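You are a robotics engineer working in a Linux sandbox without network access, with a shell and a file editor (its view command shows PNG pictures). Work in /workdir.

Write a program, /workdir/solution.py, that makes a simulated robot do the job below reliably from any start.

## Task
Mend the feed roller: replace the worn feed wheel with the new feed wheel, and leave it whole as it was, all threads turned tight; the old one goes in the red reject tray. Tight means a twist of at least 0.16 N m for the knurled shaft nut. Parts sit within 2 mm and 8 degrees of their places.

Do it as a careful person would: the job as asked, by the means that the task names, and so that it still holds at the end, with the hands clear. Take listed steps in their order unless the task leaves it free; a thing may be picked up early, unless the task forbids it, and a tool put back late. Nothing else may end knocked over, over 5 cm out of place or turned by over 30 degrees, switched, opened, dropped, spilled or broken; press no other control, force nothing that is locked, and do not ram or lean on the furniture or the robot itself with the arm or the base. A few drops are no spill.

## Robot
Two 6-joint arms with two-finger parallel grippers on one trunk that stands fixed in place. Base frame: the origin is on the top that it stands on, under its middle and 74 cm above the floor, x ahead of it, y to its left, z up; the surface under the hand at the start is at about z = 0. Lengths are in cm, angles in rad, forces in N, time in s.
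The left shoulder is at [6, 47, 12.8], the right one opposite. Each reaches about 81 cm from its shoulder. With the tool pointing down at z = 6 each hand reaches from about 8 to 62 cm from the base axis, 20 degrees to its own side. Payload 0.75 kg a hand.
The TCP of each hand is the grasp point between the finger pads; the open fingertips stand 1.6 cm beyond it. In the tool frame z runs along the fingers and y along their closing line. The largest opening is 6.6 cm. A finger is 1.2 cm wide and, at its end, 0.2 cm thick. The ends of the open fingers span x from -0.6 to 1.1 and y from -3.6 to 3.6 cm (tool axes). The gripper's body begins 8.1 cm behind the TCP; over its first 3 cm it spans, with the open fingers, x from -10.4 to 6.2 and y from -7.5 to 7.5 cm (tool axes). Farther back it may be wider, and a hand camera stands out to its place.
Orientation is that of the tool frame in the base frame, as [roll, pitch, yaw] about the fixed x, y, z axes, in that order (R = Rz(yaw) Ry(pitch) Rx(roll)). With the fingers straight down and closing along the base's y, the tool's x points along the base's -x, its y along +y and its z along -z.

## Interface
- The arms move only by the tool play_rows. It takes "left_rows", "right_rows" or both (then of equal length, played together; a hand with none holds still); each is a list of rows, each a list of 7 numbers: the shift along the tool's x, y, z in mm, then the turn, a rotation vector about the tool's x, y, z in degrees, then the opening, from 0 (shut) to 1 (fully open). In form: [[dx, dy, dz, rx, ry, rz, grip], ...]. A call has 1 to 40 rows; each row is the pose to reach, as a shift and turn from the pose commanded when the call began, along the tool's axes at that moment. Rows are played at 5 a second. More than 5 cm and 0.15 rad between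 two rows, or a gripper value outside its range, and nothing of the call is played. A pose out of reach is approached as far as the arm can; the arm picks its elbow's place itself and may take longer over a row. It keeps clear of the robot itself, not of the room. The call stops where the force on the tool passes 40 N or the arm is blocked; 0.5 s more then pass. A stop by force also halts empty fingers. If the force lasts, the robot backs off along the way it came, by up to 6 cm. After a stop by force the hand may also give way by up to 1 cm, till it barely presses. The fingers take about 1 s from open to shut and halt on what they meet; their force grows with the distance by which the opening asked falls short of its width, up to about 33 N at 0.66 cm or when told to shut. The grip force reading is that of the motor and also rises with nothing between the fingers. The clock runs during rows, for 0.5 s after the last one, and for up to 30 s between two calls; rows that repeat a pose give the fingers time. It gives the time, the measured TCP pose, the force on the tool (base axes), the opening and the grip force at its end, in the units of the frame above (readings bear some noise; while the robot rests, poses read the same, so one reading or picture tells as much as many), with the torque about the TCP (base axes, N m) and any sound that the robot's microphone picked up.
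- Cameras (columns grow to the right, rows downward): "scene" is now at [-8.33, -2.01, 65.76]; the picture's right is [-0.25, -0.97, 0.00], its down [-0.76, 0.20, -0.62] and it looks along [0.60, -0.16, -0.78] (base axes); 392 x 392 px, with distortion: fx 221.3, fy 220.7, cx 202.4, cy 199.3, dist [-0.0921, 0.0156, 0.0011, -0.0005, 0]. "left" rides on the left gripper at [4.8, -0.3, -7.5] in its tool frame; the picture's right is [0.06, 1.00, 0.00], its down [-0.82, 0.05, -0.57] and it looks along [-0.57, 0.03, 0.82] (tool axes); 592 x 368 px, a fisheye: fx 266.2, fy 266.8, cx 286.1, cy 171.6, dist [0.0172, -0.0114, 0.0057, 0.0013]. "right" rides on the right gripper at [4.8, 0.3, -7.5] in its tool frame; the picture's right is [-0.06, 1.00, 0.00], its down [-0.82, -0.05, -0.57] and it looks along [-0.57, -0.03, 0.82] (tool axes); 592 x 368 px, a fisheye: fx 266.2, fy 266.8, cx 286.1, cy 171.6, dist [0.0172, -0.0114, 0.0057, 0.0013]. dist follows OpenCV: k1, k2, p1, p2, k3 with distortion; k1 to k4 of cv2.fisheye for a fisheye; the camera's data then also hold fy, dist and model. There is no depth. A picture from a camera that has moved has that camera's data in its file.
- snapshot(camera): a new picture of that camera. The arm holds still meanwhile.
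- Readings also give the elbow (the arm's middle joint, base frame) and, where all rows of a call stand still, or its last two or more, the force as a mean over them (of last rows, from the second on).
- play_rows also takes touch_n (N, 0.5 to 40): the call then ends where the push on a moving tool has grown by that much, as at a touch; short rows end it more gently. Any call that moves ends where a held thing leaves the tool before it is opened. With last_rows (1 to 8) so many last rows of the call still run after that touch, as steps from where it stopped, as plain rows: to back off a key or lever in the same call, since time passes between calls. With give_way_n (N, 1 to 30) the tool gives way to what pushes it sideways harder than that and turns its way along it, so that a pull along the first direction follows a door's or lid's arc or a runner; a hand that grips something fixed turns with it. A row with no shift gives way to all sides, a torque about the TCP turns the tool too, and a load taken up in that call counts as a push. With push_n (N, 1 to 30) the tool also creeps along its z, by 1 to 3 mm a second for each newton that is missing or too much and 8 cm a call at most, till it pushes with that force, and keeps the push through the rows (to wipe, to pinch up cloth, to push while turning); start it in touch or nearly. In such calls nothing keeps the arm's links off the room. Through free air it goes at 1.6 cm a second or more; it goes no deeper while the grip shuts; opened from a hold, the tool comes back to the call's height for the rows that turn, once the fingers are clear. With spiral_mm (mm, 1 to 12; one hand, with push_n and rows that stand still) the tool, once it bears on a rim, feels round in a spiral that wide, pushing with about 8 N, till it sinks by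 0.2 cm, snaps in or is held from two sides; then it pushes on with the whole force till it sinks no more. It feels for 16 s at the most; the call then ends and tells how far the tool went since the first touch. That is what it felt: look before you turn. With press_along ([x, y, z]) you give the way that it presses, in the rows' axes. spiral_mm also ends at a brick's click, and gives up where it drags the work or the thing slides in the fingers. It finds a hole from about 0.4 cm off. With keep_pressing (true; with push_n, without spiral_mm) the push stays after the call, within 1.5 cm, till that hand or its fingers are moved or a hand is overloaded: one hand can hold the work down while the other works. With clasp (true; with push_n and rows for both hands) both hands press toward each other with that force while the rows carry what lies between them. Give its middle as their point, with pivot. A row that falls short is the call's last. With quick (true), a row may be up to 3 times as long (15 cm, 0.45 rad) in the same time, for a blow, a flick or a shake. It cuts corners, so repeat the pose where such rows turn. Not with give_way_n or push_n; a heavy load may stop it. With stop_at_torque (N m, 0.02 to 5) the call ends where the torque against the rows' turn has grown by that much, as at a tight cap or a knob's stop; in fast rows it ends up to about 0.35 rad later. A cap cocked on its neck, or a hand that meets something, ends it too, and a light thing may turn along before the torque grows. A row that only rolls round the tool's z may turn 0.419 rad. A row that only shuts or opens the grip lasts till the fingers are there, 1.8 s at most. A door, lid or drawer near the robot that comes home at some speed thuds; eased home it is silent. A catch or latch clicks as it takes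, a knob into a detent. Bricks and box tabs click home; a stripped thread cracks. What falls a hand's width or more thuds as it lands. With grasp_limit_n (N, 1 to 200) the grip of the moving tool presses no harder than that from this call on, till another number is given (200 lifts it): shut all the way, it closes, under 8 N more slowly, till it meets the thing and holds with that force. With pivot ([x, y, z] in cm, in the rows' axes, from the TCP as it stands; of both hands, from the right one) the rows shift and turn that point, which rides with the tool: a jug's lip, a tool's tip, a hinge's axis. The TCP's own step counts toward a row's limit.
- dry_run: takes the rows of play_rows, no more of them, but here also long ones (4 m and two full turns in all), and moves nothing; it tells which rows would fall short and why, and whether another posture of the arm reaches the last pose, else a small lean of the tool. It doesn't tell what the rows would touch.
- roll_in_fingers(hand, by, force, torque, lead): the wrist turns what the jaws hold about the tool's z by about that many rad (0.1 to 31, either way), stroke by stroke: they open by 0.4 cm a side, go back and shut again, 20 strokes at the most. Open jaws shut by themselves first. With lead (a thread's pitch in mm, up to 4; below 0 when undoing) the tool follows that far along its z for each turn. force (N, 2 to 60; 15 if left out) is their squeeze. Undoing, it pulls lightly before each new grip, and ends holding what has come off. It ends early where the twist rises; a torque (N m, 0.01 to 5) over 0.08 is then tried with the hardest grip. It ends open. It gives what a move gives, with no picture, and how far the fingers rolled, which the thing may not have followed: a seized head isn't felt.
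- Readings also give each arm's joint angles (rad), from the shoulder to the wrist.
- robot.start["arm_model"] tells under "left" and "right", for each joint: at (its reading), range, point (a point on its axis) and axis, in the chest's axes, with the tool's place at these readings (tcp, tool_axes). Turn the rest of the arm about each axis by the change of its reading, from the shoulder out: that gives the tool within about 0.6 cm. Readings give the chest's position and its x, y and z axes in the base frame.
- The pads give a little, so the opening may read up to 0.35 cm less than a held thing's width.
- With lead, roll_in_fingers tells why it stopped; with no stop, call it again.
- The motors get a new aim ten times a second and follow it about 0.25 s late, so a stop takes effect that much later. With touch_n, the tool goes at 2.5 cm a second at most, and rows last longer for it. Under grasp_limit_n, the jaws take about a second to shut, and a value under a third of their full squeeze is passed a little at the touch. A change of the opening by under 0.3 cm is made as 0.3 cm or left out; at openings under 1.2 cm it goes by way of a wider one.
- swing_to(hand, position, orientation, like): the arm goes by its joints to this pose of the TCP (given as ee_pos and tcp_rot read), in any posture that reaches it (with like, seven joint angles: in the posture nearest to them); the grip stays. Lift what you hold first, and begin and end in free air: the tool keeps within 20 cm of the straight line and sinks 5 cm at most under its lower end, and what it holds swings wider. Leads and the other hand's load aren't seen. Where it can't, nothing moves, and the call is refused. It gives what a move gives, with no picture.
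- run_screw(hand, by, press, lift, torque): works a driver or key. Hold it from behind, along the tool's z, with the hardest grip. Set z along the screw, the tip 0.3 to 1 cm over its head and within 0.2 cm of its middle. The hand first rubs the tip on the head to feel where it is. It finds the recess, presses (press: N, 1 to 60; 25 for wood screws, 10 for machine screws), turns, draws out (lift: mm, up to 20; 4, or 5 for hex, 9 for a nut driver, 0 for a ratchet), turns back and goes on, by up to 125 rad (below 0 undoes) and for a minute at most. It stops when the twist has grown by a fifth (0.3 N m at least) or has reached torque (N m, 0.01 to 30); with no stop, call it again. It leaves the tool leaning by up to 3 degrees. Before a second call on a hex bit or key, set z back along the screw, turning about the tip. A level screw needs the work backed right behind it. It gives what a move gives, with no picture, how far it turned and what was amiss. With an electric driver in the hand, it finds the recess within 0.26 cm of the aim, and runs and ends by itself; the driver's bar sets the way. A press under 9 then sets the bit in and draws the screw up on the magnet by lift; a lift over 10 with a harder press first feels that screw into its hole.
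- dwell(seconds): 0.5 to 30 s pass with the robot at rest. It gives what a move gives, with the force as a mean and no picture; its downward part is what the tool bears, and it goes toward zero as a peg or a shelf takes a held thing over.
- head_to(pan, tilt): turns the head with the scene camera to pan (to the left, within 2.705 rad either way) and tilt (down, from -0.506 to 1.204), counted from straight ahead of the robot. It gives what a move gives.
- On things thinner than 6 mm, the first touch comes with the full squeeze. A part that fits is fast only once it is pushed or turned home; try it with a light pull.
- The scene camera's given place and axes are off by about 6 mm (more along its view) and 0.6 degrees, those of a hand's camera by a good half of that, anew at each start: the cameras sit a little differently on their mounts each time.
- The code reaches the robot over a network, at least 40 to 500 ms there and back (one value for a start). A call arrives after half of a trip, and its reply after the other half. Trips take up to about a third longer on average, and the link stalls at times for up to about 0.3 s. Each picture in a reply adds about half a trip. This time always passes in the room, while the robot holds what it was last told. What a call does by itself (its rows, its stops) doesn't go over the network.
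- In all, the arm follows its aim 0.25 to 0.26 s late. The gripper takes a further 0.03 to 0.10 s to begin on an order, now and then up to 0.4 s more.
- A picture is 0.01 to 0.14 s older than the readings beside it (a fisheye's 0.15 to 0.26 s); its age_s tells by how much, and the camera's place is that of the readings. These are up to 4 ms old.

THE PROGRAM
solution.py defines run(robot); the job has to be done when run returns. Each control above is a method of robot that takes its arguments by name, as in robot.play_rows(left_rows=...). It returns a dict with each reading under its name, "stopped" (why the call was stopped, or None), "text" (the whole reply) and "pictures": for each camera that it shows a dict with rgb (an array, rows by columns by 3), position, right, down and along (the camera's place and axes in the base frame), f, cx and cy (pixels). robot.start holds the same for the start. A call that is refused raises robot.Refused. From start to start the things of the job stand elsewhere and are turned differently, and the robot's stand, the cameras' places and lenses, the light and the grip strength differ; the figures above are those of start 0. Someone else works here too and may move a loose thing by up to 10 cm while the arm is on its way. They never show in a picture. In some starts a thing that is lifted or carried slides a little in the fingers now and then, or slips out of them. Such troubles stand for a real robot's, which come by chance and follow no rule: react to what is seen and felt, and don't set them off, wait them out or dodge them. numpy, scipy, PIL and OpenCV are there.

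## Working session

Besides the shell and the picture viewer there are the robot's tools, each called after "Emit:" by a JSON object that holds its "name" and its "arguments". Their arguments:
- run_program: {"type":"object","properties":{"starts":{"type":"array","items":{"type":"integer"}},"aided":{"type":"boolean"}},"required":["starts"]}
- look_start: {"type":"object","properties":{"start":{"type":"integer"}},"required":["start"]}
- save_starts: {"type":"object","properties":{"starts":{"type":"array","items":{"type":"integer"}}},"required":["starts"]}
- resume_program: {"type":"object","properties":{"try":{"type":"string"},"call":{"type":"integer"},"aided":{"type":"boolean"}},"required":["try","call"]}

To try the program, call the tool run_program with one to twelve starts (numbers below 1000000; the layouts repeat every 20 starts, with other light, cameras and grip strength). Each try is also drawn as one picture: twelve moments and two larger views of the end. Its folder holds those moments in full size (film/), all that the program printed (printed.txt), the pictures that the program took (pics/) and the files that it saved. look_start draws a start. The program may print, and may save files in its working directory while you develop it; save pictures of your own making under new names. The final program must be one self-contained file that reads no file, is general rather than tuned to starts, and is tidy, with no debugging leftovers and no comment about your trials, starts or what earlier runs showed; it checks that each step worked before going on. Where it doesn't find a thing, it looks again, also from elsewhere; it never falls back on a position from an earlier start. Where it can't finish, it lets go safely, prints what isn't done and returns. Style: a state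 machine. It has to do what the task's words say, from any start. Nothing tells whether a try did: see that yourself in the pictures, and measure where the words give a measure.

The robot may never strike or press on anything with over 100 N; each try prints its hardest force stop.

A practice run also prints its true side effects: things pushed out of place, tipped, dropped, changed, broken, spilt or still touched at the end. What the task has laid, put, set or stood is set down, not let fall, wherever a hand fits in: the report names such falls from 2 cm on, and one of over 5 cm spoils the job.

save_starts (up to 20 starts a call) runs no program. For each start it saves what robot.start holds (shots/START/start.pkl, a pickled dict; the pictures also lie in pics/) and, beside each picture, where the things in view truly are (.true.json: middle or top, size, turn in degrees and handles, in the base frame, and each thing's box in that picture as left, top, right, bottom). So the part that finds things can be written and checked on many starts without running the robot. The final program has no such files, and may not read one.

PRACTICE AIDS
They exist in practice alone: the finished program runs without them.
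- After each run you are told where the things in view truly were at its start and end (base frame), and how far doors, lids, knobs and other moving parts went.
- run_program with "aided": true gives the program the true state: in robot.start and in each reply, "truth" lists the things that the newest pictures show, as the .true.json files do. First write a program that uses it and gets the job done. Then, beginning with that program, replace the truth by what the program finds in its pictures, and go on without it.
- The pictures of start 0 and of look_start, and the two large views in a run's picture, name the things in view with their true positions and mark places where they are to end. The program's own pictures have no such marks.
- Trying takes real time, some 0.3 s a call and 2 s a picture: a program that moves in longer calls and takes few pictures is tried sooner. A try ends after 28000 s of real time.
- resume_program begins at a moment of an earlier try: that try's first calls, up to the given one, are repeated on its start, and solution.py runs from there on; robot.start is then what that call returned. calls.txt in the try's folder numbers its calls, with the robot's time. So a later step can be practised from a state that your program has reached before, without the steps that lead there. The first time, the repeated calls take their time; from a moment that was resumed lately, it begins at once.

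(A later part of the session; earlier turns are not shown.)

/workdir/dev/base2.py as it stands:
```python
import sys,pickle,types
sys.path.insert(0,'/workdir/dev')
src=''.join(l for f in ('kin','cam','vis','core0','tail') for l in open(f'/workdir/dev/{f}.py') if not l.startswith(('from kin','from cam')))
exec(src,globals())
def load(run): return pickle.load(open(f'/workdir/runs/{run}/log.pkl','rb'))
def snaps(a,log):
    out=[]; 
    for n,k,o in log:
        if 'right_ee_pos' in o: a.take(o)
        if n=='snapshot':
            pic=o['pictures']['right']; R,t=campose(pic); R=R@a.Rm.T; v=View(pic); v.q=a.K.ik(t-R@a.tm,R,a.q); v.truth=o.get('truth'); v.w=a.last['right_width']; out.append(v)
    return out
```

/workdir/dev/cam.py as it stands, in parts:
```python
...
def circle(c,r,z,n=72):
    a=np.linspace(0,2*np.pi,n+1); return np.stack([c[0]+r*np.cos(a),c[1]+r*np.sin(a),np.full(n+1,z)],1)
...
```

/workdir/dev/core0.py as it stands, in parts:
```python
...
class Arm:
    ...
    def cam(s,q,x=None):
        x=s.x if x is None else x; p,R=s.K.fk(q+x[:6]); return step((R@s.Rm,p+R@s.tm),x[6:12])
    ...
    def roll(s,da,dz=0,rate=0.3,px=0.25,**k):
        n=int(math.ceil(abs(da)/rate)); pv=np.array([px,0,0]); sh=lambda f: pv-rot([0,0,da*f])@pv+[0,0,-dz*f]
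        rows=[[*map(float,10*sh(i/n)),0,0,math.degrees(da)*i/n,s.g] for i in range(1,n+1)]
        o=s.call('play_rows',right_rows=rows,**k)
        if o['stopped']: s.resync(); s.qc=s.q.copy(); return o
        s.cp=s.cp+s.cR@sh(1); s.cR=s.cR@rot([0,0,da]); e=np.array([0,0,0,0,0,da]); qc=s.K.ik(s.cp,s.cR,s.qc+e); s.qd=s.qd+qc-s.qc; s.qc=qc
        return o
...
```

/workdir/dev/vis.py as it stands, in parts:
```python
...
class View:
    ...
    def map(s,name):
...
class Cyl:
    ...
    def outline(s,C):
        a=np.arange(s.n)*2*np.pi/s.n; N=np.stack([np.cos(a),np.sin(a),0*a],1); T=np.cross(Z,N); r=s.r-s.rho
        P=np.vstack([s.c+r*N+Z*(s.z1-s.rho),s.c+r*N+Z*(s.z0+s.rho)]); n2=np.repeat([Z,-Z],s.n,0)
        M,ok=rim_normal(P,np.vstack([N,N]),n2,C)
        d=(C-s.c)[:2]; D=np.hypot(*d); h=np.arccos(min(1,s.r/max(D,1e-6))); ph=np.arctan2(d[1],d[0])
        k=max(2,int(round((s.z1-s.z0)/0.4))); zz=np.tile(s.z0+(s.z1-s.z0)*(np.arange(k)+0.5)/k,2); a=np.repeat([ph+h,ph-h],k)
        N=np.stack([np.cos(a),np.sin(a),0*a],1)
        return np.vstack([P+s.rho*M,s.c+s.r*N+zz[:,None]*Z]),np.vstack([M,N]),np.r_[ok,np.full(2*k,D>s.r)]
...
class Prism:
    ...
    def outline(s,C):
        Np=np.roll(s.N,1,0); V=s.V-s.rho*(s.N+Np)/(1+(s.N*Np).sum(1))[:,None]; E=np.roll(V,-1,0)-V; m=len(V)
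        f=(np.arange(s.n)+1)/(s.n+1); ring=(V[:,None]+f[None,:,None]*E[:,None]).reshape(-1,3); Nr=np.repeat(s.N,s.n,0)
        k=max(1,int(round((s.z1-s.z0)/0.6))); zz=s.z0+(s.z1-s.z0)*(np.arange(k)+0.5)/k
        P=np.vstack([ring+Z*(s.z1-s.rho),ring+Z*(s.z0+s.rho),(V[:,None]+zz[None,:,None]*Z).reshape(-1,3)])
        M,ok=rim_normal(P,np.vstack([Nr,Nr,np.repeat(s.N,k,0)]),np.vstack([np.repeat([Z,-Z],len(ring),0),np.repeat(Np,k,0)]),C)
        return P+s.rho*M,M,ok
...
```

View /tmp/a.png

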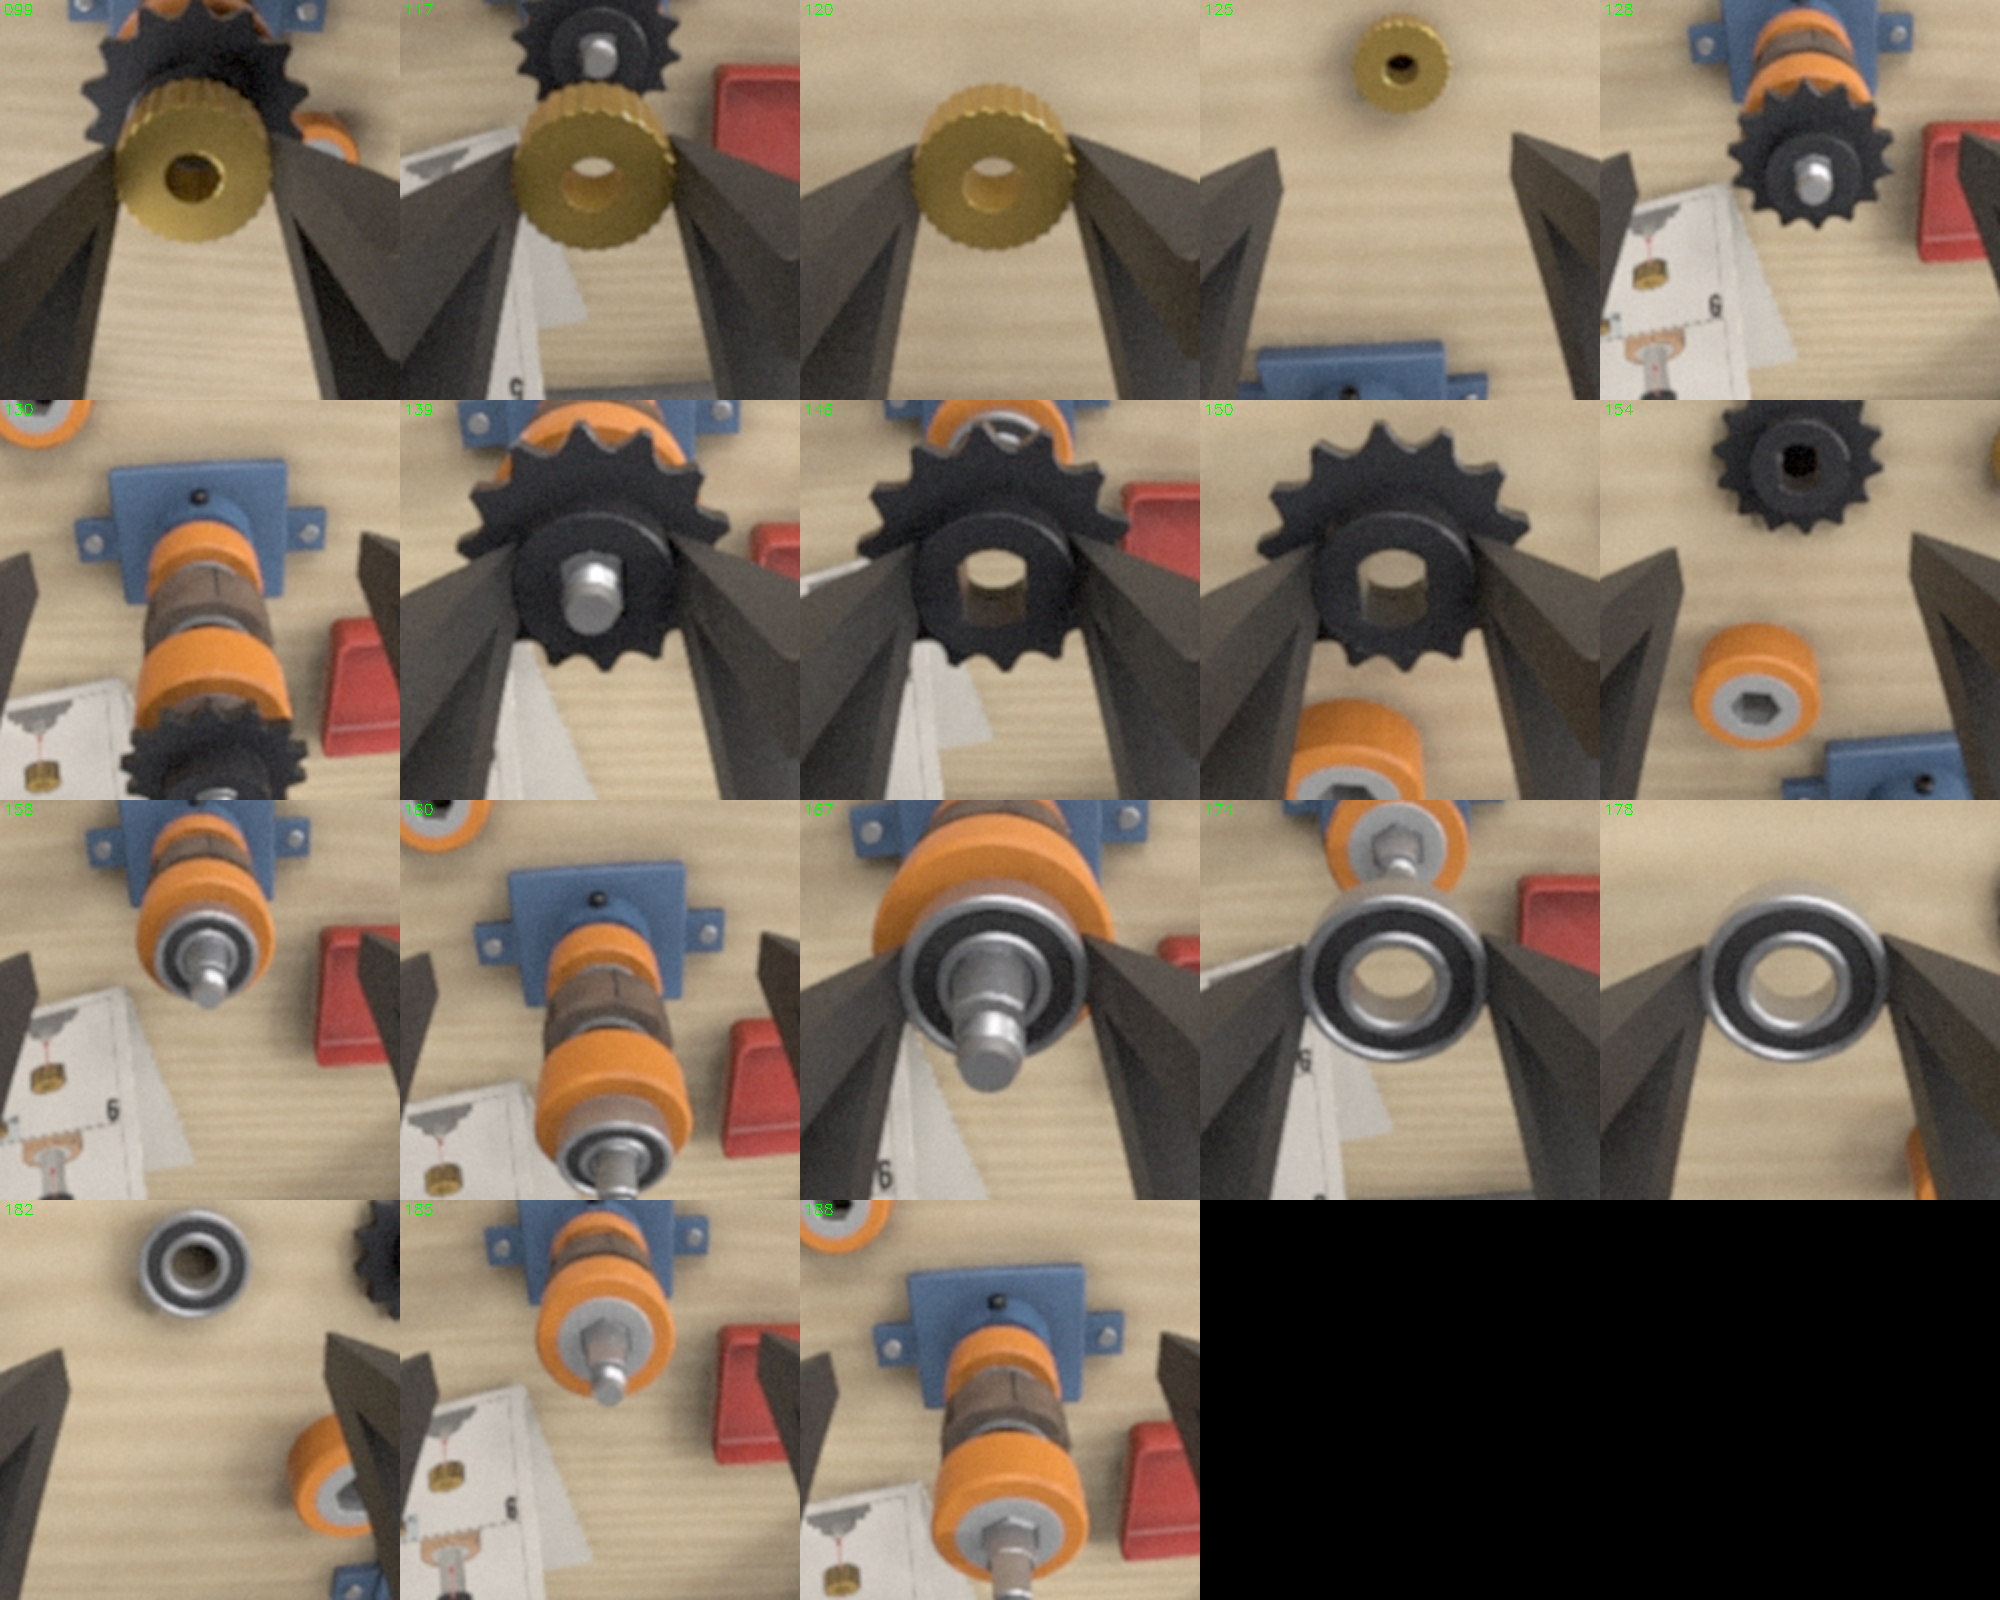

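```bash
mkdir -p /workdir/src; cd /workdir; cat > src/a_head.py <<'E'
"""Mends the feed roller: takes the stack off its shaft down to the worn wheel, lays that wheel in
the reject tray, and builds the stack up again with the new wheel. Lengths are in cm, angles in rad.
"""
import math
from dataclasses import dataclass

import cv2
import numpy as np
from scipy import ndimage
from scipy.optimize import least_squares
from scipy.spatial.transform import Rotation

# ---------------------------------------------------------------- poses, as 4 x 4 matrices

UP = np.array([0.0, 0.0, 1.0])
inv = np.linalg.inv
norm = np.linalg.norm
rad = math.radians


def unit(v):
    return v / np.maximum(norm(v, axis=-1, keepdims=True), 1e-12)


def wrap(angle, period=2 * math.pi):
    return (angle + period / 2) % period - period / 2


def pose(shift=(0, 0, 0), turn=(0, 0, 0)):
    """The pose with this origin and rotation vector."""
    result = np.eye(4)
    result[:3, :3] = cv2.Rodrigues(np.array(turn, float))[0]
    result[:3, 3] = shift
    return result


def upright(x, y, z, yaw=0.0):
    return pose((x, y, z), (0, 0, yaw))


def shifted(frame, by):
    return pose(by) @ frame


def moved(frame, step):
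    """The frame after a shift and a turn (six numbers) along its own axes."""
    return frame @ pose(step[:3], step[3:])


def step_between(first, second):
    """The step by which moved() takes the first frame to the second."""
    change = inv(first) @ second
    return np.r_[change[:3, 3], Rotation.from_matrix(change[:3, :3]).as_rotvec()]


def apply(frame, points):
    return np.asarray(points) @ frame[:3, :3].T + frame[:3, 3]


def yaw_of(frame):
    return math.atan2(frame[1, 0] - frame[0, 1], frame[0, 0] + frame[1, 1])


def tilt_of(frame):
    return math.acos(min(1.0, frame[2, 2]))


E
cat > src/b_vision.py <<'E'
# ---------------------------------------------------------------- pictures


def soft(value, width):
    return 0.5 + 0.5 * np.tanh(value / (2 * width))


def sample(image, pixels):
    """The image's values at a 2-d array of pixel positions."""
    return cv2.remap(image, pixels.astype(np.float32), None, cv2.INTER_LINEAR, borderMode=cv2.BORDER_REPLICATE)


class Picture:
    """A picture of the hand's fisheye camera, with colours taken relative to the bench top's."""

    def __init__(self, shot, bench=None):
        self.focal = np.array([shot["f"], shot["fy"]])
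        self.middle = np.array([shot["cx"], shot["cy"]])
        self.distortion = np.r_[shot["dist"][::-1], 1.0]
        self.rgb = shot["rgb"].astype(np.float32)
        self.hidden = np.zeros(self.rgb.shape[:2], np.float32)
        log = np.log(cv2.GaussianBlur(self.rgb, (0, 0), 0.7) + 4)
        colour = np.dstack([log[..., 0] - log[..., 1], log[..., 1] - log[..., 2], log.mean(-1)])
        alike = (abs(colour - (WOOD if bench is None else bench)) < (0.13, 0.13, 0.6)).all(-1)
        self.bench = np.median(colour[alike], 0) if alike.sum() > 2000 else WOOD
        red, yellow, light = np.moveaxis(colour - self.bench, -1, 0)
        warm = red + yellow
        self.maps = {name: np.float32(image) for name, image in {
            "blue": soft(-warm - 0.58, 0.06) * soft(light + 1.9, 0.1),
            "orange": soft(red - 0.28, 0.04) * soft(yellow - 0.2, 0.06),
            "red": soft(red - 0.45, 0.06) * soft(0.2 - yellow, 0.06),
            "gold": soft(0.28 - red, 0.04) * soft(yellow - 0.22, 0.05),
            "wood": soft(0.11 - abs(red), 0.015) * soft(0.13 - abs(yellow - 0.02), 0.015) * soft(light + 0.9, 0.1),
            "dark": -light,
            "any": np.dstack([3 * red, 3 * yellow, 2 * light]),
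        }.items()}

    def project(self, points):
        """Pixel positions of points given in the camera's frame."""
        off_axis = np.maximum(np.hypot(points[..., 0], points[..., 1]), 1e-9)
        angle = np.arctan2(off_axis, points[..., 2])
        scale = angle * np.polyval(self.distortion, angle**2) / off_axis
        return self.middle + self.focal * points[..., :2] * scale[..., None]

    def shows(self, pixels):
        """Which pixels lie within the picture and its image circle, and not behind a finger."""
        inside = ((pixels > 4) & (pixels < np.array(self.hidden.shape[::-1]) - 5)).all(-1)
        inside &= norm(pixels - self.middle, axis=-1) < IMAGE_CIRCLE
        return inside & (sample(self.hidden, pixels.reshape(len(pixels), -1, 2)).reshape(inside.shape) < 0.5)

    def edge_strength(self, paint, pixels, normals, offsets):
        """How much the paint falls off along each normal, at offsets half a pixel apart."""
        along = np.arange(offsets[0] - 2.5, offsets[-1] + 2.6, 0.5)
        profile = sample(self.maps[paint], pixels[:, None] + along[:, None] * normals[:, None])
        mean = ndimage.uniform_filter1d(profile, 5, axis=1)
        fall = mean[:, 2:-8] - mean[:, 8:-2]
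        return norm(fall, axis=-1) if fall.ndim == 3 else fall

    def find_edges(self, paints, pixels, normals, reach):
        """The distance to the paint's edge along each normal, and whether there is one."""
        offsets = np.arange(-reach, reach + 0.1, 0.5)
        strength = np.zeros((len(pixels), len(offsets)))
        for paint in set(paints):
            rows = paints == paint
            strength[rows] = self.edge_strength(paint, pixels[rows], normals[rows], offsets)
        best = (np.tanh(strength) * np.exp(-0.35 * (offsets / reach) ** 2)).argmax(1)
        distance = offsets[best]
        for _ in range(2):
            across = distance[:, None] + np.arange(-3, 3.1, 0.5)
            colours = sample(self.rgb, pixels[:, None] + across[..., None] * normals[:, None])
            inner, change = colours[:, :3].mean(1), colours[:, -3:].mean(1) - colours[:, :3].mean(1)
            share = ((colours - inner[:, None]) * change[:, None]).sum(-1) / ((change**2).sum(-1) + 1e-6)[:, None]
            distance = distance + np.clip(0.5 * (0.5 - share[:, 2:-2]).sum(1), -1.5, 1.5)
        return distance, strength[np.arange(len(best)), best] > 0.35


WOOD = np.array([0.11, 0.27, 4.9])
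IMAGE_CIRCLE = 280

# ---------------------------------------------------------------- shapes, and fitting them to pictures

ANGLES = np.arange(720) * math.pi / 360


def disc(radius):
    return np.full(len(ANGLES), float(radius))


def polygon(distances, first=0.0):
    """The radius in each direction of a polygon whose sides face evenly spaced directions."""
    facing = first + np.arange(len(distances)) * 2 * math.pi / len(distances)
    return (np.array(distances) / np.maximum(np.cos(ANGLES[:, None] - facing), 1e-6)).min(1)


def trace(radii, count):
    """Evenly spaced points and their tangents along an outline, leaving out its corners."""
    line = np.stack([radii * np.cos(ANGLES), radii * np.sin(ANGLES), 0 * radii], 1)
    ahead, behind = np.roll(line, -2, 0) - line, line - np.roll(line, 2, 0)
    length = np.cumsum(norm(ahead, axis=1))
    chosen = np.searchsorted(length, (np.arange(count) + 0.5) * length[-1] / max(count, 1))
    chosen = chosen[(unit(ahead) * unit(behind)).sum(1)[chosen] > 0.9]
    return line[chosen], unit(ahead + behind)[chosen]


class Solid:
    """An upright piece of one paint, with an outline and perhaps a bore."""

    def __init__(self, outline, bottom, top, paint, bore=None, rounding=0.0, counts=(48, 32)):
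        self.outline, self.bottom, self.top, self.paint = outline, bottom, top, paint
        self.bore = disc(0) if bore is None else bore
        points, tangents, inward, radius = [], [], [], []
        for radii, count, curve in ((outline, counts[0], rounding), (self.bore, counts[1] * (bore is not None), 0)):
            line, along = trace(radii, count)
            for height, side in ((top, UP), (bottom, -UP)):
                points.append(line + height * UP)
                tangents.append(along)
                inward.append(-curve * (np.cross(along, UP) + side))
                radius.append(np.full(len(line), curve))
        self.points, self.tangents, self.inward, self.radius = map(np.concatenate, (points, tangents, inward, radius))

    def raised(self, height):
        other = Solid.__new__(Solid)
        vars(other).update(vars(self), bottom=self.bottom + height, top=self.top + height,
                           points=self.points + height * UP)
        return other

    def hit(self, eye, rays):
        """How far each ray goes from the eye till it meets the piece."""
        heights = np.linspace(self.top, self.bottom, 12)
        distance = (heights - eye[2]) / np.where(abs(rays[:, 2:]) < 1e-6, 1e-6, rays[:, 2:])
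        x, y = eye[0] + distance * rays[:, :1], eye[1] + distance * rays[:, 1:2]
        direction = np.rint(np.arctan2(y, x) * 360 / math.pi).astype(int)
        radius = np.hypot(x, y)
        inside = (radius < self.outline[direction]) & (radius >= self.bore[direction]) & (distance > 0)
        return np.where(inside, distance, np.inf).min(1)


def visible_edges(solids, eye):
    """The rim points where the eye sees one paint end: places, outward normals and paints."""
    owner = np.concatenate([np.full(len(s.points), i) for i, s in enumerate(solids)])
    points, tangents, inward, radius = (np.concatenate([getattr(s, name) for s in solids])
                                        for name in ("points", "tangents", "inward", "radius"))
    paints = np.array([s.paint for s in solids] + [""])
    distance = norm(points - eye, axis=1)
    normals = unit(np.cross(tangents, points - eye))
    met, depth = [], []
    for side in (1, -1):
        rays = unit(points - eye + side * 0.006 * distance[:, None] * normals)
        hits = np.array([s.hit(eye, rays) for s in solids])
        depth.append(hits.min(0))
        met.append(np.where(np.isfinite(depth[-1]), hits.argmin(0), -1))
    keep = ((met[0] == owner) | (met[1] == owner)) & (paints[met[0]] != paints[met[1]])
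    keep &= np.minimum(*depth) > distance - 0.5
    normals = normals * np.where(met[0] == owner, -1, 1)[:, None]
    return (points + inward + radius[:, None] * normals)[keep], normals[keep], paints[owner[keep]]


@dataclass
class Fit:
    """A thing's pose in the camera's frame, how well the edges pin it down, and the share found."""
    pose: np.ndarray
    information: np.ndarray
    support: float
    count: int


def fit_edges(picture, edges, guess, spread, reaches=(10, 6, 4, 2, 2), start=None):
    """Moves a model from a guessed pose till its edges lie on the picture's. `edges` gives them for
    a place of the eye; `spread` says how far the guess may be off along the model's six axes."""
    current = guess if start is None else start
    prior = np.diag(1 / np.array(spread) ** 2)
    for reach in reaches:
        points, normals, paints = edges(inv(current)[:3, 3])
        if len(points) > 0:
            shown = picture.shows(picture.project(apply(current, points)))
            points, normals, paints = points[shown], normals[shown], paints[shown]
        if len(points) < 12:
            return Fit(current, np.zeros((6, 6)), 0.0, 0)
        pixels = picture.project(apply(current, points))
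        slopes = np.stack([picture.project(apply(current, points + 1e-4 * axis)) - pixels for axis in np.eye(3)], -1) * 1e4
        along = unit(np.einsum("nij,nj->ni", slopes, np.cross(normals, points - inv(current)[:3, 3])))
        across = np.stack([along[:, 1], -along[:, 0]], 1)
        across *= np.sign(np.einsum("ni,nij,nj->n", across, slopes, normals))[:, None]
        distance, found = picture.find_edges(paints, pixels, across, reach)
        gradient = np.einsum("ni,nij->nj", across, slopes)
        jacobian = np.c_[gradient, np.cross(points, gradient)]
        step = np.zeros(6)
        for scale in reach / np.array([2, 4, 6, 8]) + 0.25:
            weight = found / (1 + ((distance - jacobian @ step) / scale) ** 2) ** 2 / (0.5 + reach / 4) ** 2
            information = jacobian.T @ (jacobian * weight[:, None])
            step = np.linalg.solve(information + prior,
                                   jacobian.T @ (weight * distance) - prior @ step_between(guess, current))
        current = moved(current, step)
    close = found & (abs(distance - jacobian @ step) < 0.7)
    picture.debug = (pixels, across, distance, found, close)
    return Fit(current, information, close.mean(), int(close.sum()))


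E
cat > dev/lab.py <<'E'
import pickle,glob,sys,time
for f in sorted(glob.glob('/workdir/src/[a-y]_*.py')): exec(compile(open(f).read(),f,'exec'),globals())
np.set_printoptions(precision=3,suppress=True,linewidth=200)
OLD={}; OLD['__name__']='__main__'; exec(open('/workdir/dev/base2.py').read(),OLD)
def T4(R,t): T=np.eye(4); T[:3,:3]=R; T[:3,3]=t; return T
def oldviews(run,ck):
    a=OLD['resume'](None,'014_start0',250); V=OLD['snaps'](a,OLD['load'](run)); out=[]
    for v in V:
        p=Picture(v.pic); p.cam=T4(*a.cam(v.q)); tp,tR=a.pose(v.q); p.tool=T4(tR,tp); p.width=v.w; p.truth=v.truth; out.append(p)
    return a,out
def show(p,box=None,S=3,dbg=True):
    img=(255*(p.rgb/255)**0.7).astype(np.uint8); img=cv2.resize(img,None,fx=S,fy=S,interpolation=cv2.INTER_CUBIC)
    P=lambda q: tuple(np.round(((q+0.5)*S-0.5)*16).astype(int))
    if dbg and hasattr(p,'debug'):
        for px,n,d,f,c in zip(*p.debug):
            cv2.circle(img,P(px),16,(0,255,0) if c else (255,0,255) if f else (255,0,0),-1,cv2.LINE_AA,4)
            if f and not c: cv2.line(img,P(px),P(px+d*n),(255,0,255),1,cv2.LINE_AA,4)
    cs,_=cv2.findContours(cv2.resize((p.hidden>0.5).astype(np.uint8),None,fx=S,fy=S),cv2.RETR_LIST,cv2.CHAIN_APPROX_NONE); cv2.drawContours(img,cs,-1,(0,200,255),1)
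    if box is not None: img=img[int(box[1]*S):int(box[3]*S),int(box[0]*S):int(box[2]*S)]
    return img
def sheet(ims,n,out='/tmp/a.png'):
    h=max(i.shape[0] for i in ims); w=max(i.shape[1] for i in ims); M=np.zeros((h*((len(ims)+n-1)//n),w*n,3),np.uint8)
    for k,i in enumerate(ims): M[k//n*h:k//n*h+i.shape[0],k%n*w:k%n*w+i.shape[1]]=i
    cv2.imwrite(out,M[...,::-1])
def rectify(p,T,z,half=3,S=80):
    g=np.arange(-half,half,1/S)+0.5/S; P=np.stack([*np.meshgrid(g,g,indexing='ij'),np.full((len(g),len(g)),z)],-1)
    im=cv2.remap(p.rgb,p.project(apply(T,P)).astype('f'),None,cv2.INTER_CUBIC); return (255*(np.clip(im,0,255)/255)**0.7).astype(np.uint8)
E
cat > /tmp/t.py <<'E'
exec(open('/workdir/dev/lab.py').read())
a,A=oldviews('013_start0',0); _,B=oldviews('014_start0',0)
wheel=[Solid(disc(2.497),-1.19,1.1,'orange',disc(1.65),0.2),Solid(disc(1.65),-1.2,1.2,'any',counts=(0,0))]
nut=[Solid(disc(1.49),-0.7,0.7,'any',disc(0.5),0.05)]
spacer=[Solid(disc(1.5),-0.8,0.8,'dark',disc(1.05),0.05)]
bearing=[Solid(disc(1.75),-.55,.55,'any',disc(1.5),counts=(48,0)),Solid(disc(1.5),-.55,.55,'dark',disc(1.02)),Solid(disc(1.02),-.55,.55,'any',disc(.77),counts=(0,32))]
ims=[]
for p,m,dz,top in [(B[2],wheel,0.75,1.2),(B[6],spacer,1.05,.8),(A[2],nut,1.2,.7),(A[14],bearing,1.25,.55)]:
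    G=inv(p.cam)@p.tool@pose((0.25,0,dz),(0,math.pi,0)); t=time.time()
    f=fit_edges(p,lambda e:visible_edges(m,e),G,[.5,.3,.5,.03,.03,.01]); print(step_between(G,f.pose),f.support,f.count,time.time()-t)
    ims+= [show(p,(205,70,365,230)),rectify(p,f.pose,top)]
sheet(ims,4)
E
python3 /tmp/t.py
```

```text
[ 0.191  0.056  0.162 -0.007 -0.025 -0.   ] 0.6944444444444444 50 0.022992372512817383
[ 0.157  0.033 -0.059  0.003 -0.007  0.   ] 0.7945205479452054 58 0.013459444046020508
[ 0.159 -0.129  0.068 -0.    -0.     0.   ] 0.03225806451612903 2 0.01286625862121582
[ 0.16   0.004  0.055 -0.     0.    -0.   ] 0.02631578947368421 4 0.021130084991455078
```

View /tmp/a.png

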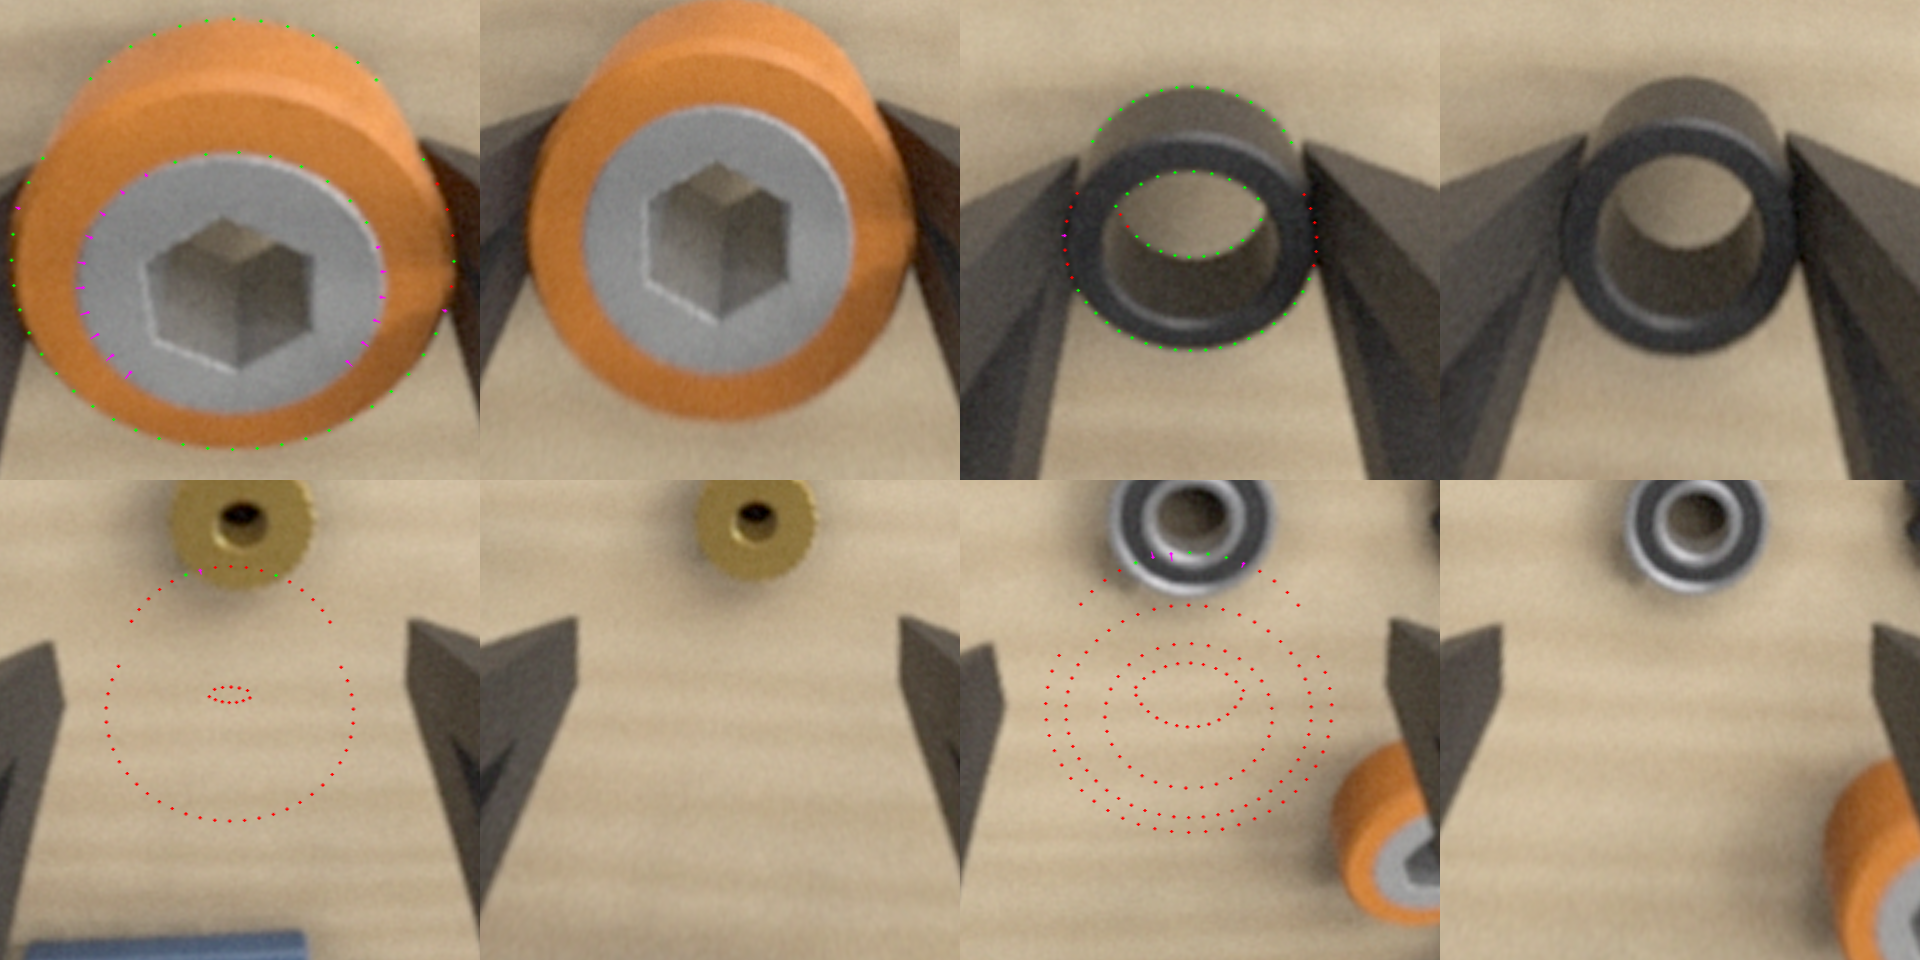

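```bash
cd /workdir; cat > /tmp/t.py <<'E'
exec(open('/workdir/dev/lab.py').read())
a,A=oldviews('013_start0',0); _,B=oldviews('014_start0',0)
from scipy.optimize import minimize
def teeth(tip,root,w):
    ph=abs(wrap(ANGLES,2*math.pi/15))/(math.pi/15)   # 0 at tip, 1 at root
    u=np.clip((1-ph)/(1-w),0,1); return root+(tip-root)*(0.25*u+0.75*u**2.5)
M={
'wheel':(lambda v:[Solid(disc(2.5),-v[0],v[0],'orange',disc(v[1]),v[2],(64,0)),Solid(disc(v[1]),-1.2,1.2,'any',counts=(48,0))],[1.1,1.7,0.2],[(B[2],.6),(B[1],.6)]),
'spacer':(lambda v:[Solid(disc(1.5),-0.8,0.8,'dark',disc(v[0]),v[1])],[1.05,.05],[(B[6],1.1),(B[5],1.1)]),
'nut':(lambda v:[Solid(disc(1.48),-0.7,0.7,'any',disc(v[0]),v[1])],[.55,.05],[(A[1],1.2),(A[0],1.2)]),
'bearing':(lambda v:[Solid(disc(1.75),-.55,.55,'any',disc(v[0]),v[3],counts=(48,0)),Solid(disc(v[0]),-.55,.55,'dark',disc(v[1])),Solid(disc(v[1]),-.55,.55,'any',disc(v[2]),counts=(0,32))],[1.55,1.02,.78,.05],[(A[13],1.2),(A[12],1.2)]),
'sprocket':(lambda v:[Solid(teeth(v[0],v[1],v[2]),-0.8,-0.8+v[3],'dark',np.minimum(disc(v[4]),polygon([9,v[5],9,v[5]])),counts=(150,32)),Solid(disc(1.5),-0.8+v[3],0.8,'dark',np.minimum(disc(v[4]),polygon([9,v[5],9,v[5]])),counts=(0,32))],[2.75,2.3,.15,.35,.78,.6],[(A[7],1.3),(A[6],1.3)])}
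ims=[]
for name,(mk,v0,ps) in M.items():
    G=[inv(p.cam)@p.tool@pose((0.1,0,dz),(0,math.pi,0)) for p,dz in ps]; m=mk(v0)
    F=[max([fit_edges(p,lambda e:visible_edges(m,e),g@upright(0,0,0,y),[.5,.3,.5,.03,.03,.1]) for y in ([-.15,0,.15] if name=='sprocket' else [0])],key=lambda f:f.support).pose for (p,_),g in zip(ps,G)]
    def cost(v):
        m=mk(v); c=0
        for (p,_),g in zip(ps,F):
            fit_edges(p,lambda e:visible_edges(m,e),g,[.5,.3,.5,.03,.03,.1],(2,2,2)); px,n,d,f,cl=p.debug; c+=np.log1p((d[f]/0.4)**2).mean()
        return c
    r=minimize(cost,v0,method='Nelder-Mead',options=dict(initial_simplex=np.vstack([v0,v0+0.03*np.eye(len(v0))]),maxfev=160)); m=mk(r.x); print(name,r.x,r.fun,cost(v0))
    for (p,_),g in list(zip(ps,G))[::-1]:
        f=max([fit_edges(p,lambda e:visible_edges(m,e),g@upright(0,0,0,y),[.5,.3,.5,.05,.05,.1]) for y in ([-.15,0,.15] if name=='sprocket' else [0])],key=lambda f:f.support); print('  ',step_between(g,f.pose),f.support,f.count,(p.cam@f.pose)[:3,3],(p.cam@f.pose)[:2,2])
    if name in('nut','bearing','sprocket'): ims+= [show(p,(205,55,365,215)),rectify(p,f.pose,dict(nut=.7,bearing=.55,sprocket=.8)[name])]
ims+=[rectify(p,f.pose,-0.6)]
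sheet(ims,4)
E
python3 /tmp/t.py
```

```text
wheel [1.128 1.709 0.192] 0.526076836498178 0.5959775173676366
   [ 0.038  0.043 -0.012  0.003 -0.01  -0.   ] 0.8938053097345132 101 [ 39.732 -14.929  22.035] [0.003 0.014]
   [ 0.053  0.044 -0.024  0.003 -0.015  0.   ] 0.8839285714285714 99 [ 28.992 -31.207   2.712] [-0.003  0.001]
spacer [1.061 0.083] 0.7883529242208941 0.8953274042544863
   [-0.005  0.031  0.022  0.01  -0.005 -0.   ] 0.8108108108108109 60 [ 39.814 -14.978  21.969] [0.011 0.002]
   [-0.015  0.034  0.04   0.005  0.002  0.   ] 0.8082191780821918 59 [28.921 -4.04   1.856] [0.01  0.007]
nut [0.516 0.217] 1.1348580051823856 1.3032907537704825
   [-0.35   0.051  0.03  -0.01  -0.03   0.   ] 0.8769230769230769 57 [ 39.628 -15.28   24.63 ] [-0.063 -0.014]
   [-0.342  0.047  0.014 -0.008 -0.031 -0.   ] 0.9076923076923077 59 [ 22.315 -11.974   3.849] [-0.061 -0.013]
bearing [1.504 1.043 0.809 0.082] 1.9492783087270764 2.7770790846202242
   [-0.146  0.054 -0.162 -0.01  -0.047 -0.   ] 0.6013071895424836 92 [ 39.46  -15.212  23.917] [-0.067 -0.009]
   [-0.168  0.072 -0.161  0.014 -0.023 -0.   ] 0.6447368421052632 98 [ 22.467 -27.806   3.165] [-0.054 -0.038]
sprocket [2.79  2.297 0.187 0.346 0.755 0.599] 3.751124877214417 4.106151308002444
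   [-0.139 -0.143  0.272 -0.001  0.029  0.162] 0.2695035460992908 38 [ 39.472 -15.355  23.751] [ 0.017 -0.006]
   [-0.221  0.044  0.465  0.015  0.008 -0.18 ] 0.3037037037037037 41 [ 22.284 -19.982   4.233] [-0.024 -0.036]
```

View /tmp/a.png

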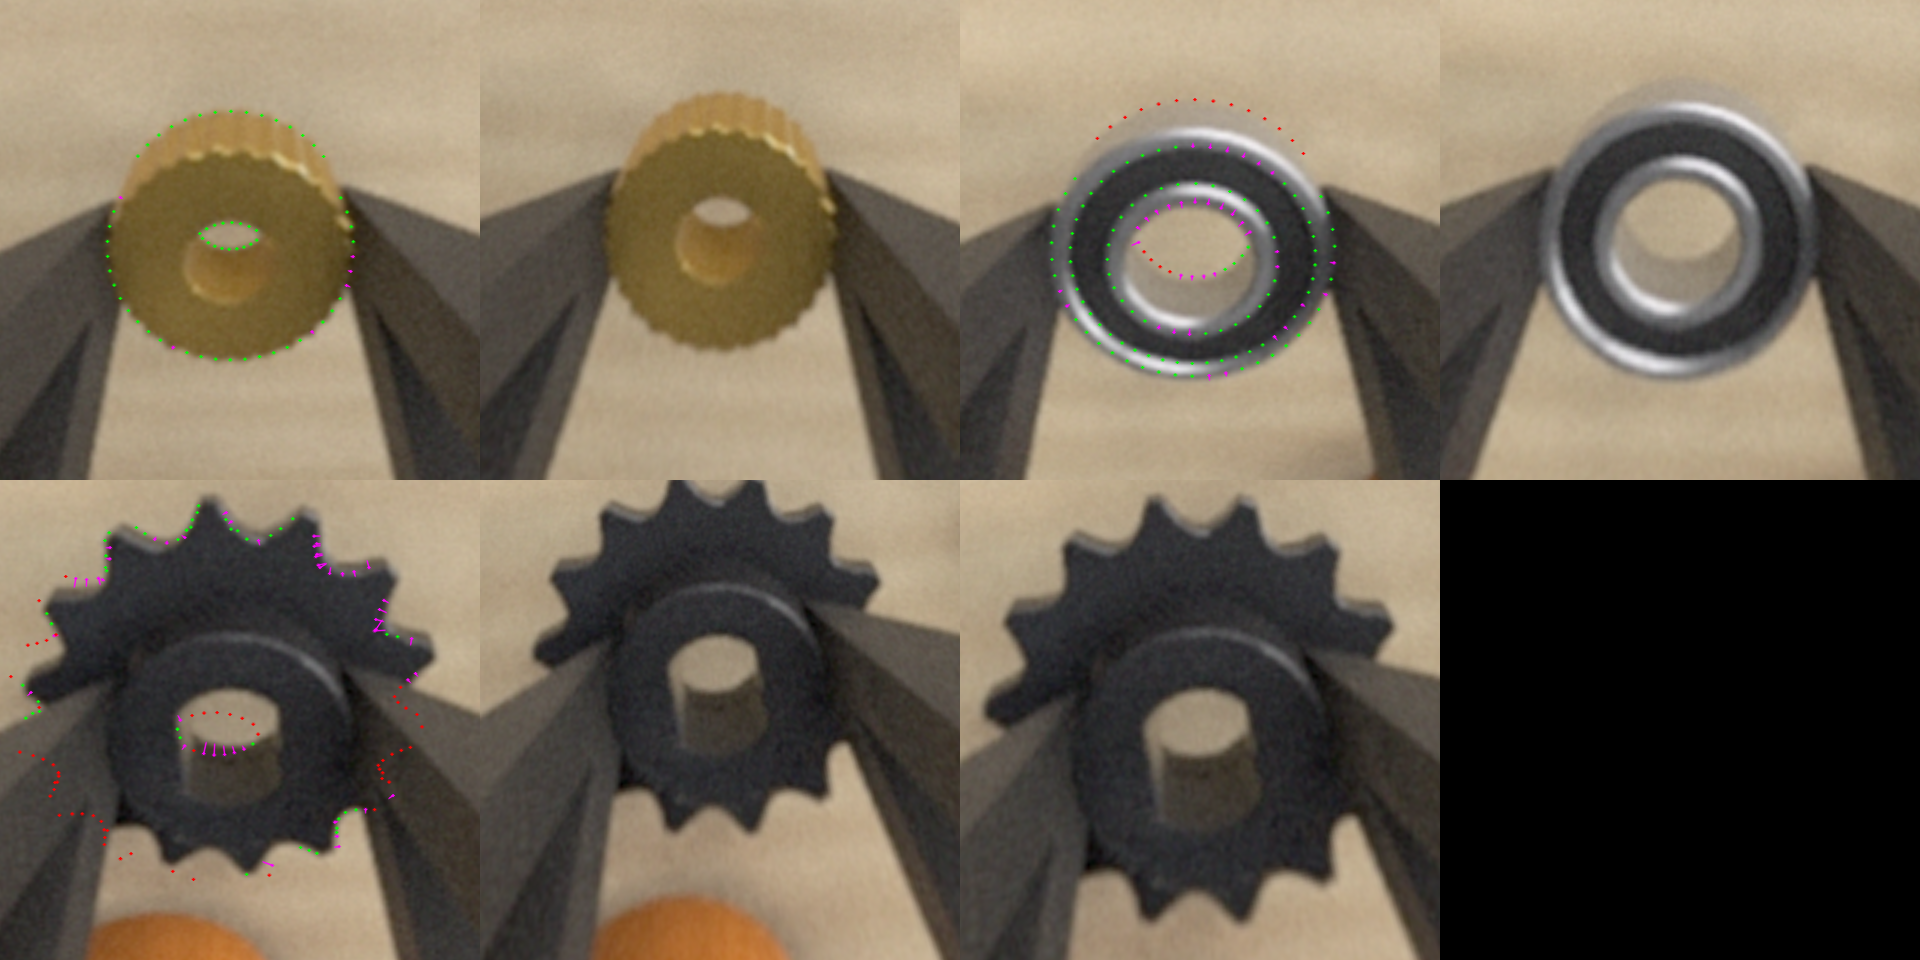

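```bash
cd /workdir; cat > /tmp/t.py <<'E'
exec(open('/workdir/dev/lab.py').read())
a,A=oldviews('013_start0',0); _,B=oldviews('014_start0',0)
MOUNT=pose((4.785,0.31,-7.42),(-0.4695,-0.4975,1.5755))
data=[(0,p) for p in (A[1],A[2],A[8],A[13],A[14],B[2],B[3],B[6],B[7],B[12],B[13])]
for s in range(20):
    st=pickle.load(open(f'shots/{s}/start.pkl','rb')); p=Picture(st['pictures']['right']); p.width=st['right_width']; data.append((s,p))
def segs(g):
    xa,xb,ya,xc,yc,yb,xd,yd=g
    return [((xa,ya,1.6),(xc,yc,-2.),(0,-1,0),12),((xa,ya,1.6),(xb,ya,1.6),(0,-1,0),4),((xb,yb,1.6),(xd,yd,-1.),(1,0,1),10)]
def pts(g,w):
    P=[];D=[];N=[]
    for s in (1,-1):
        for p0,p1,n,k in segs(g):
            f=np.linspace(.2,.8,k) if k==4 else np.linspace(.08,1,k); p0=np.array(p0);p1=np.array(p1)
            P.append((p0+f[:,None]*(p1-p0)+[0,w/2,0])*[1,s,1]); D.append(np.tile(unit(p1-p0)*[1,s,1],(k,1))); N.append(np.tile(np.array(n)*[1,s,1],(k,1)))
    return map(np.concatenate,(P,D,N))
g=np.array([-.12,.83,0,-1.0,0.2,.2,1.6,2.0]); X=np.zeros((20,6)); X[0]=a.x[6:12]
for reach in (20,14,8,5,3,2,2):
    obs=[]
    for s,p in data:
        T=inv(moved(MOUNT,X[s])); P,D,N=pts(g,p.width); px=p.project(apply(T,P)); al=unit(p.project(apply(T,P+1e-3*D))-px); n=np.stack([al[:,1],-al[:,0]],1); n*=np.sign(((p.project(apply(T,P+1e-3*N))-px)*n).sum(1))[:,None]
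        d,f=p.find_edges(np.array(['dark']*len(P)),px,n,reach); obs.append((px+d[:,None]*n,n,f)); p.debug=(px,n,d,f,f&(abs(d)<.7))
    def res(v):
        g=v[:8];X=v[8:].reshape(20,6); r=[]
        for (s,p),(e,n,f) in zip(data,obs):
            P,_,_=pts(g,p.width); r.append(((p.project(apply(inv(moved(MOUNT,X[s])),P))-e)*n).sum(1)*f/(0.2+reach/6))
        return np.r_[np.concatenate(r),(X/[.3,.3,.35,.007,.007,.007]).ravel()*0.7]
    r=least_squares(res,np.r_[g,X.ravel()],loss='cauchy',max_nfev=6); g=r.x[:8]; X=r.x[8:].reshape(20,6); print(reach,g,r.cost,np.mean([p.debug[4].mean() for s,p in data]))
print(X,X.mean(0),X.std(0),a.x[6:12])
sheet([show(p,(130,90,450,290),2) for s,p in data[0:1]+data[5:6]+data[6:7]+data[12:15]],3)
E
python3 /tmp/t.py
```

```text
20 [-0.102  0.867  0.006 -1.007  0.212  0.205  1.452  1.978] 533.8497728116934 0.0911910669975186
14 [-0.09   0.925  0.008 -1.019  0.21   0.217  1.355  1.956] 489.59332309519993 0.21277915632754346
8 [-0.084  0.941  0.008 -1.022  0.212  0.221  1.325  1.948] 546.6554585150789 0.326302729528536
5 [-0.08   0.95   0.007 -1.024  0.214  0.224  1.307  1.943] 573.8846703912785 0.4299007444168735
3 [-0.075  0.957  0.006 -1.025  0.217  0.226  1.292  1.937] 570.0117364849494 0.5093052109181141
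2 [-0.036  0.965  0.009 -1.29   0.352  0.185  1.307  1.842] 469.86570629901075 0.543424317617866
2 [-0.034  0.964  0.011 -1.29   0.352  0.184  1.306  1.841] 370.34945390858456 0.6538461538461537
[[ 0.077 -0.069 -0.565 -0.004  0.004  0.001]
 [ 0.048 -0.006 -0.075  0.006  0.032 -0.001]
 [-0.023  0.002 -0.014  0.004  0.003 -0.008]
 [ 0.039  0.021  0.044  0.008  0.003 -0.009]
 [-0.066  0.017 -0.049 -0.005 -0.024 -0.036]
 [-0.029 -0.092  0.042  0.032 -0.006  0.002]
 [-0.024 -0.045 -0.021  0.01  -0.001 -0.017]
 [-0.002  0.068  0.047 -0.027 -0.011  0.002]
 [-0.035  0.05   0.024 -0.112 -0.361 -0.275]
 [ 0.043  0.033  0.012 -0.002  0.014  0.047]
 [ 0.044  0.029  0.065  0.003  0.03   0.007]
 [-0.049 -0.037 -0.007 -0.    -0.011 -0.025]
 [-0.012  0.049 -0.004 -0.016 -0.012  0.01 ]
 [-0.013 -0.072 -0.046  0.015  0.012 -0.012]
 [ 0.078 -0.041 -0.03   0.029  0.042  0.004]
 [-0.019 -0.011 -0.165  0.008 -0.022 -0.004]
 [-0.035 -0.045 -0.049  0.029 -0.006 -0.008]
 [ 0.029 -0.023  0.082  0.001  0.022  0.004]
 [-0.006 -0.072 -0.029  0.033 -0.006  0.002]
 [-0.065 -0.012  0.061  0.006 -0.055 -0.018]] [-0.001 -0.013 -0.034  0.001 -0.018 -0.017] [0.043 0.045 0.134 0.03  0.082 0.061] [ 0.112 -0.024 -0.389 -0.006  0.006  0.002]
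```

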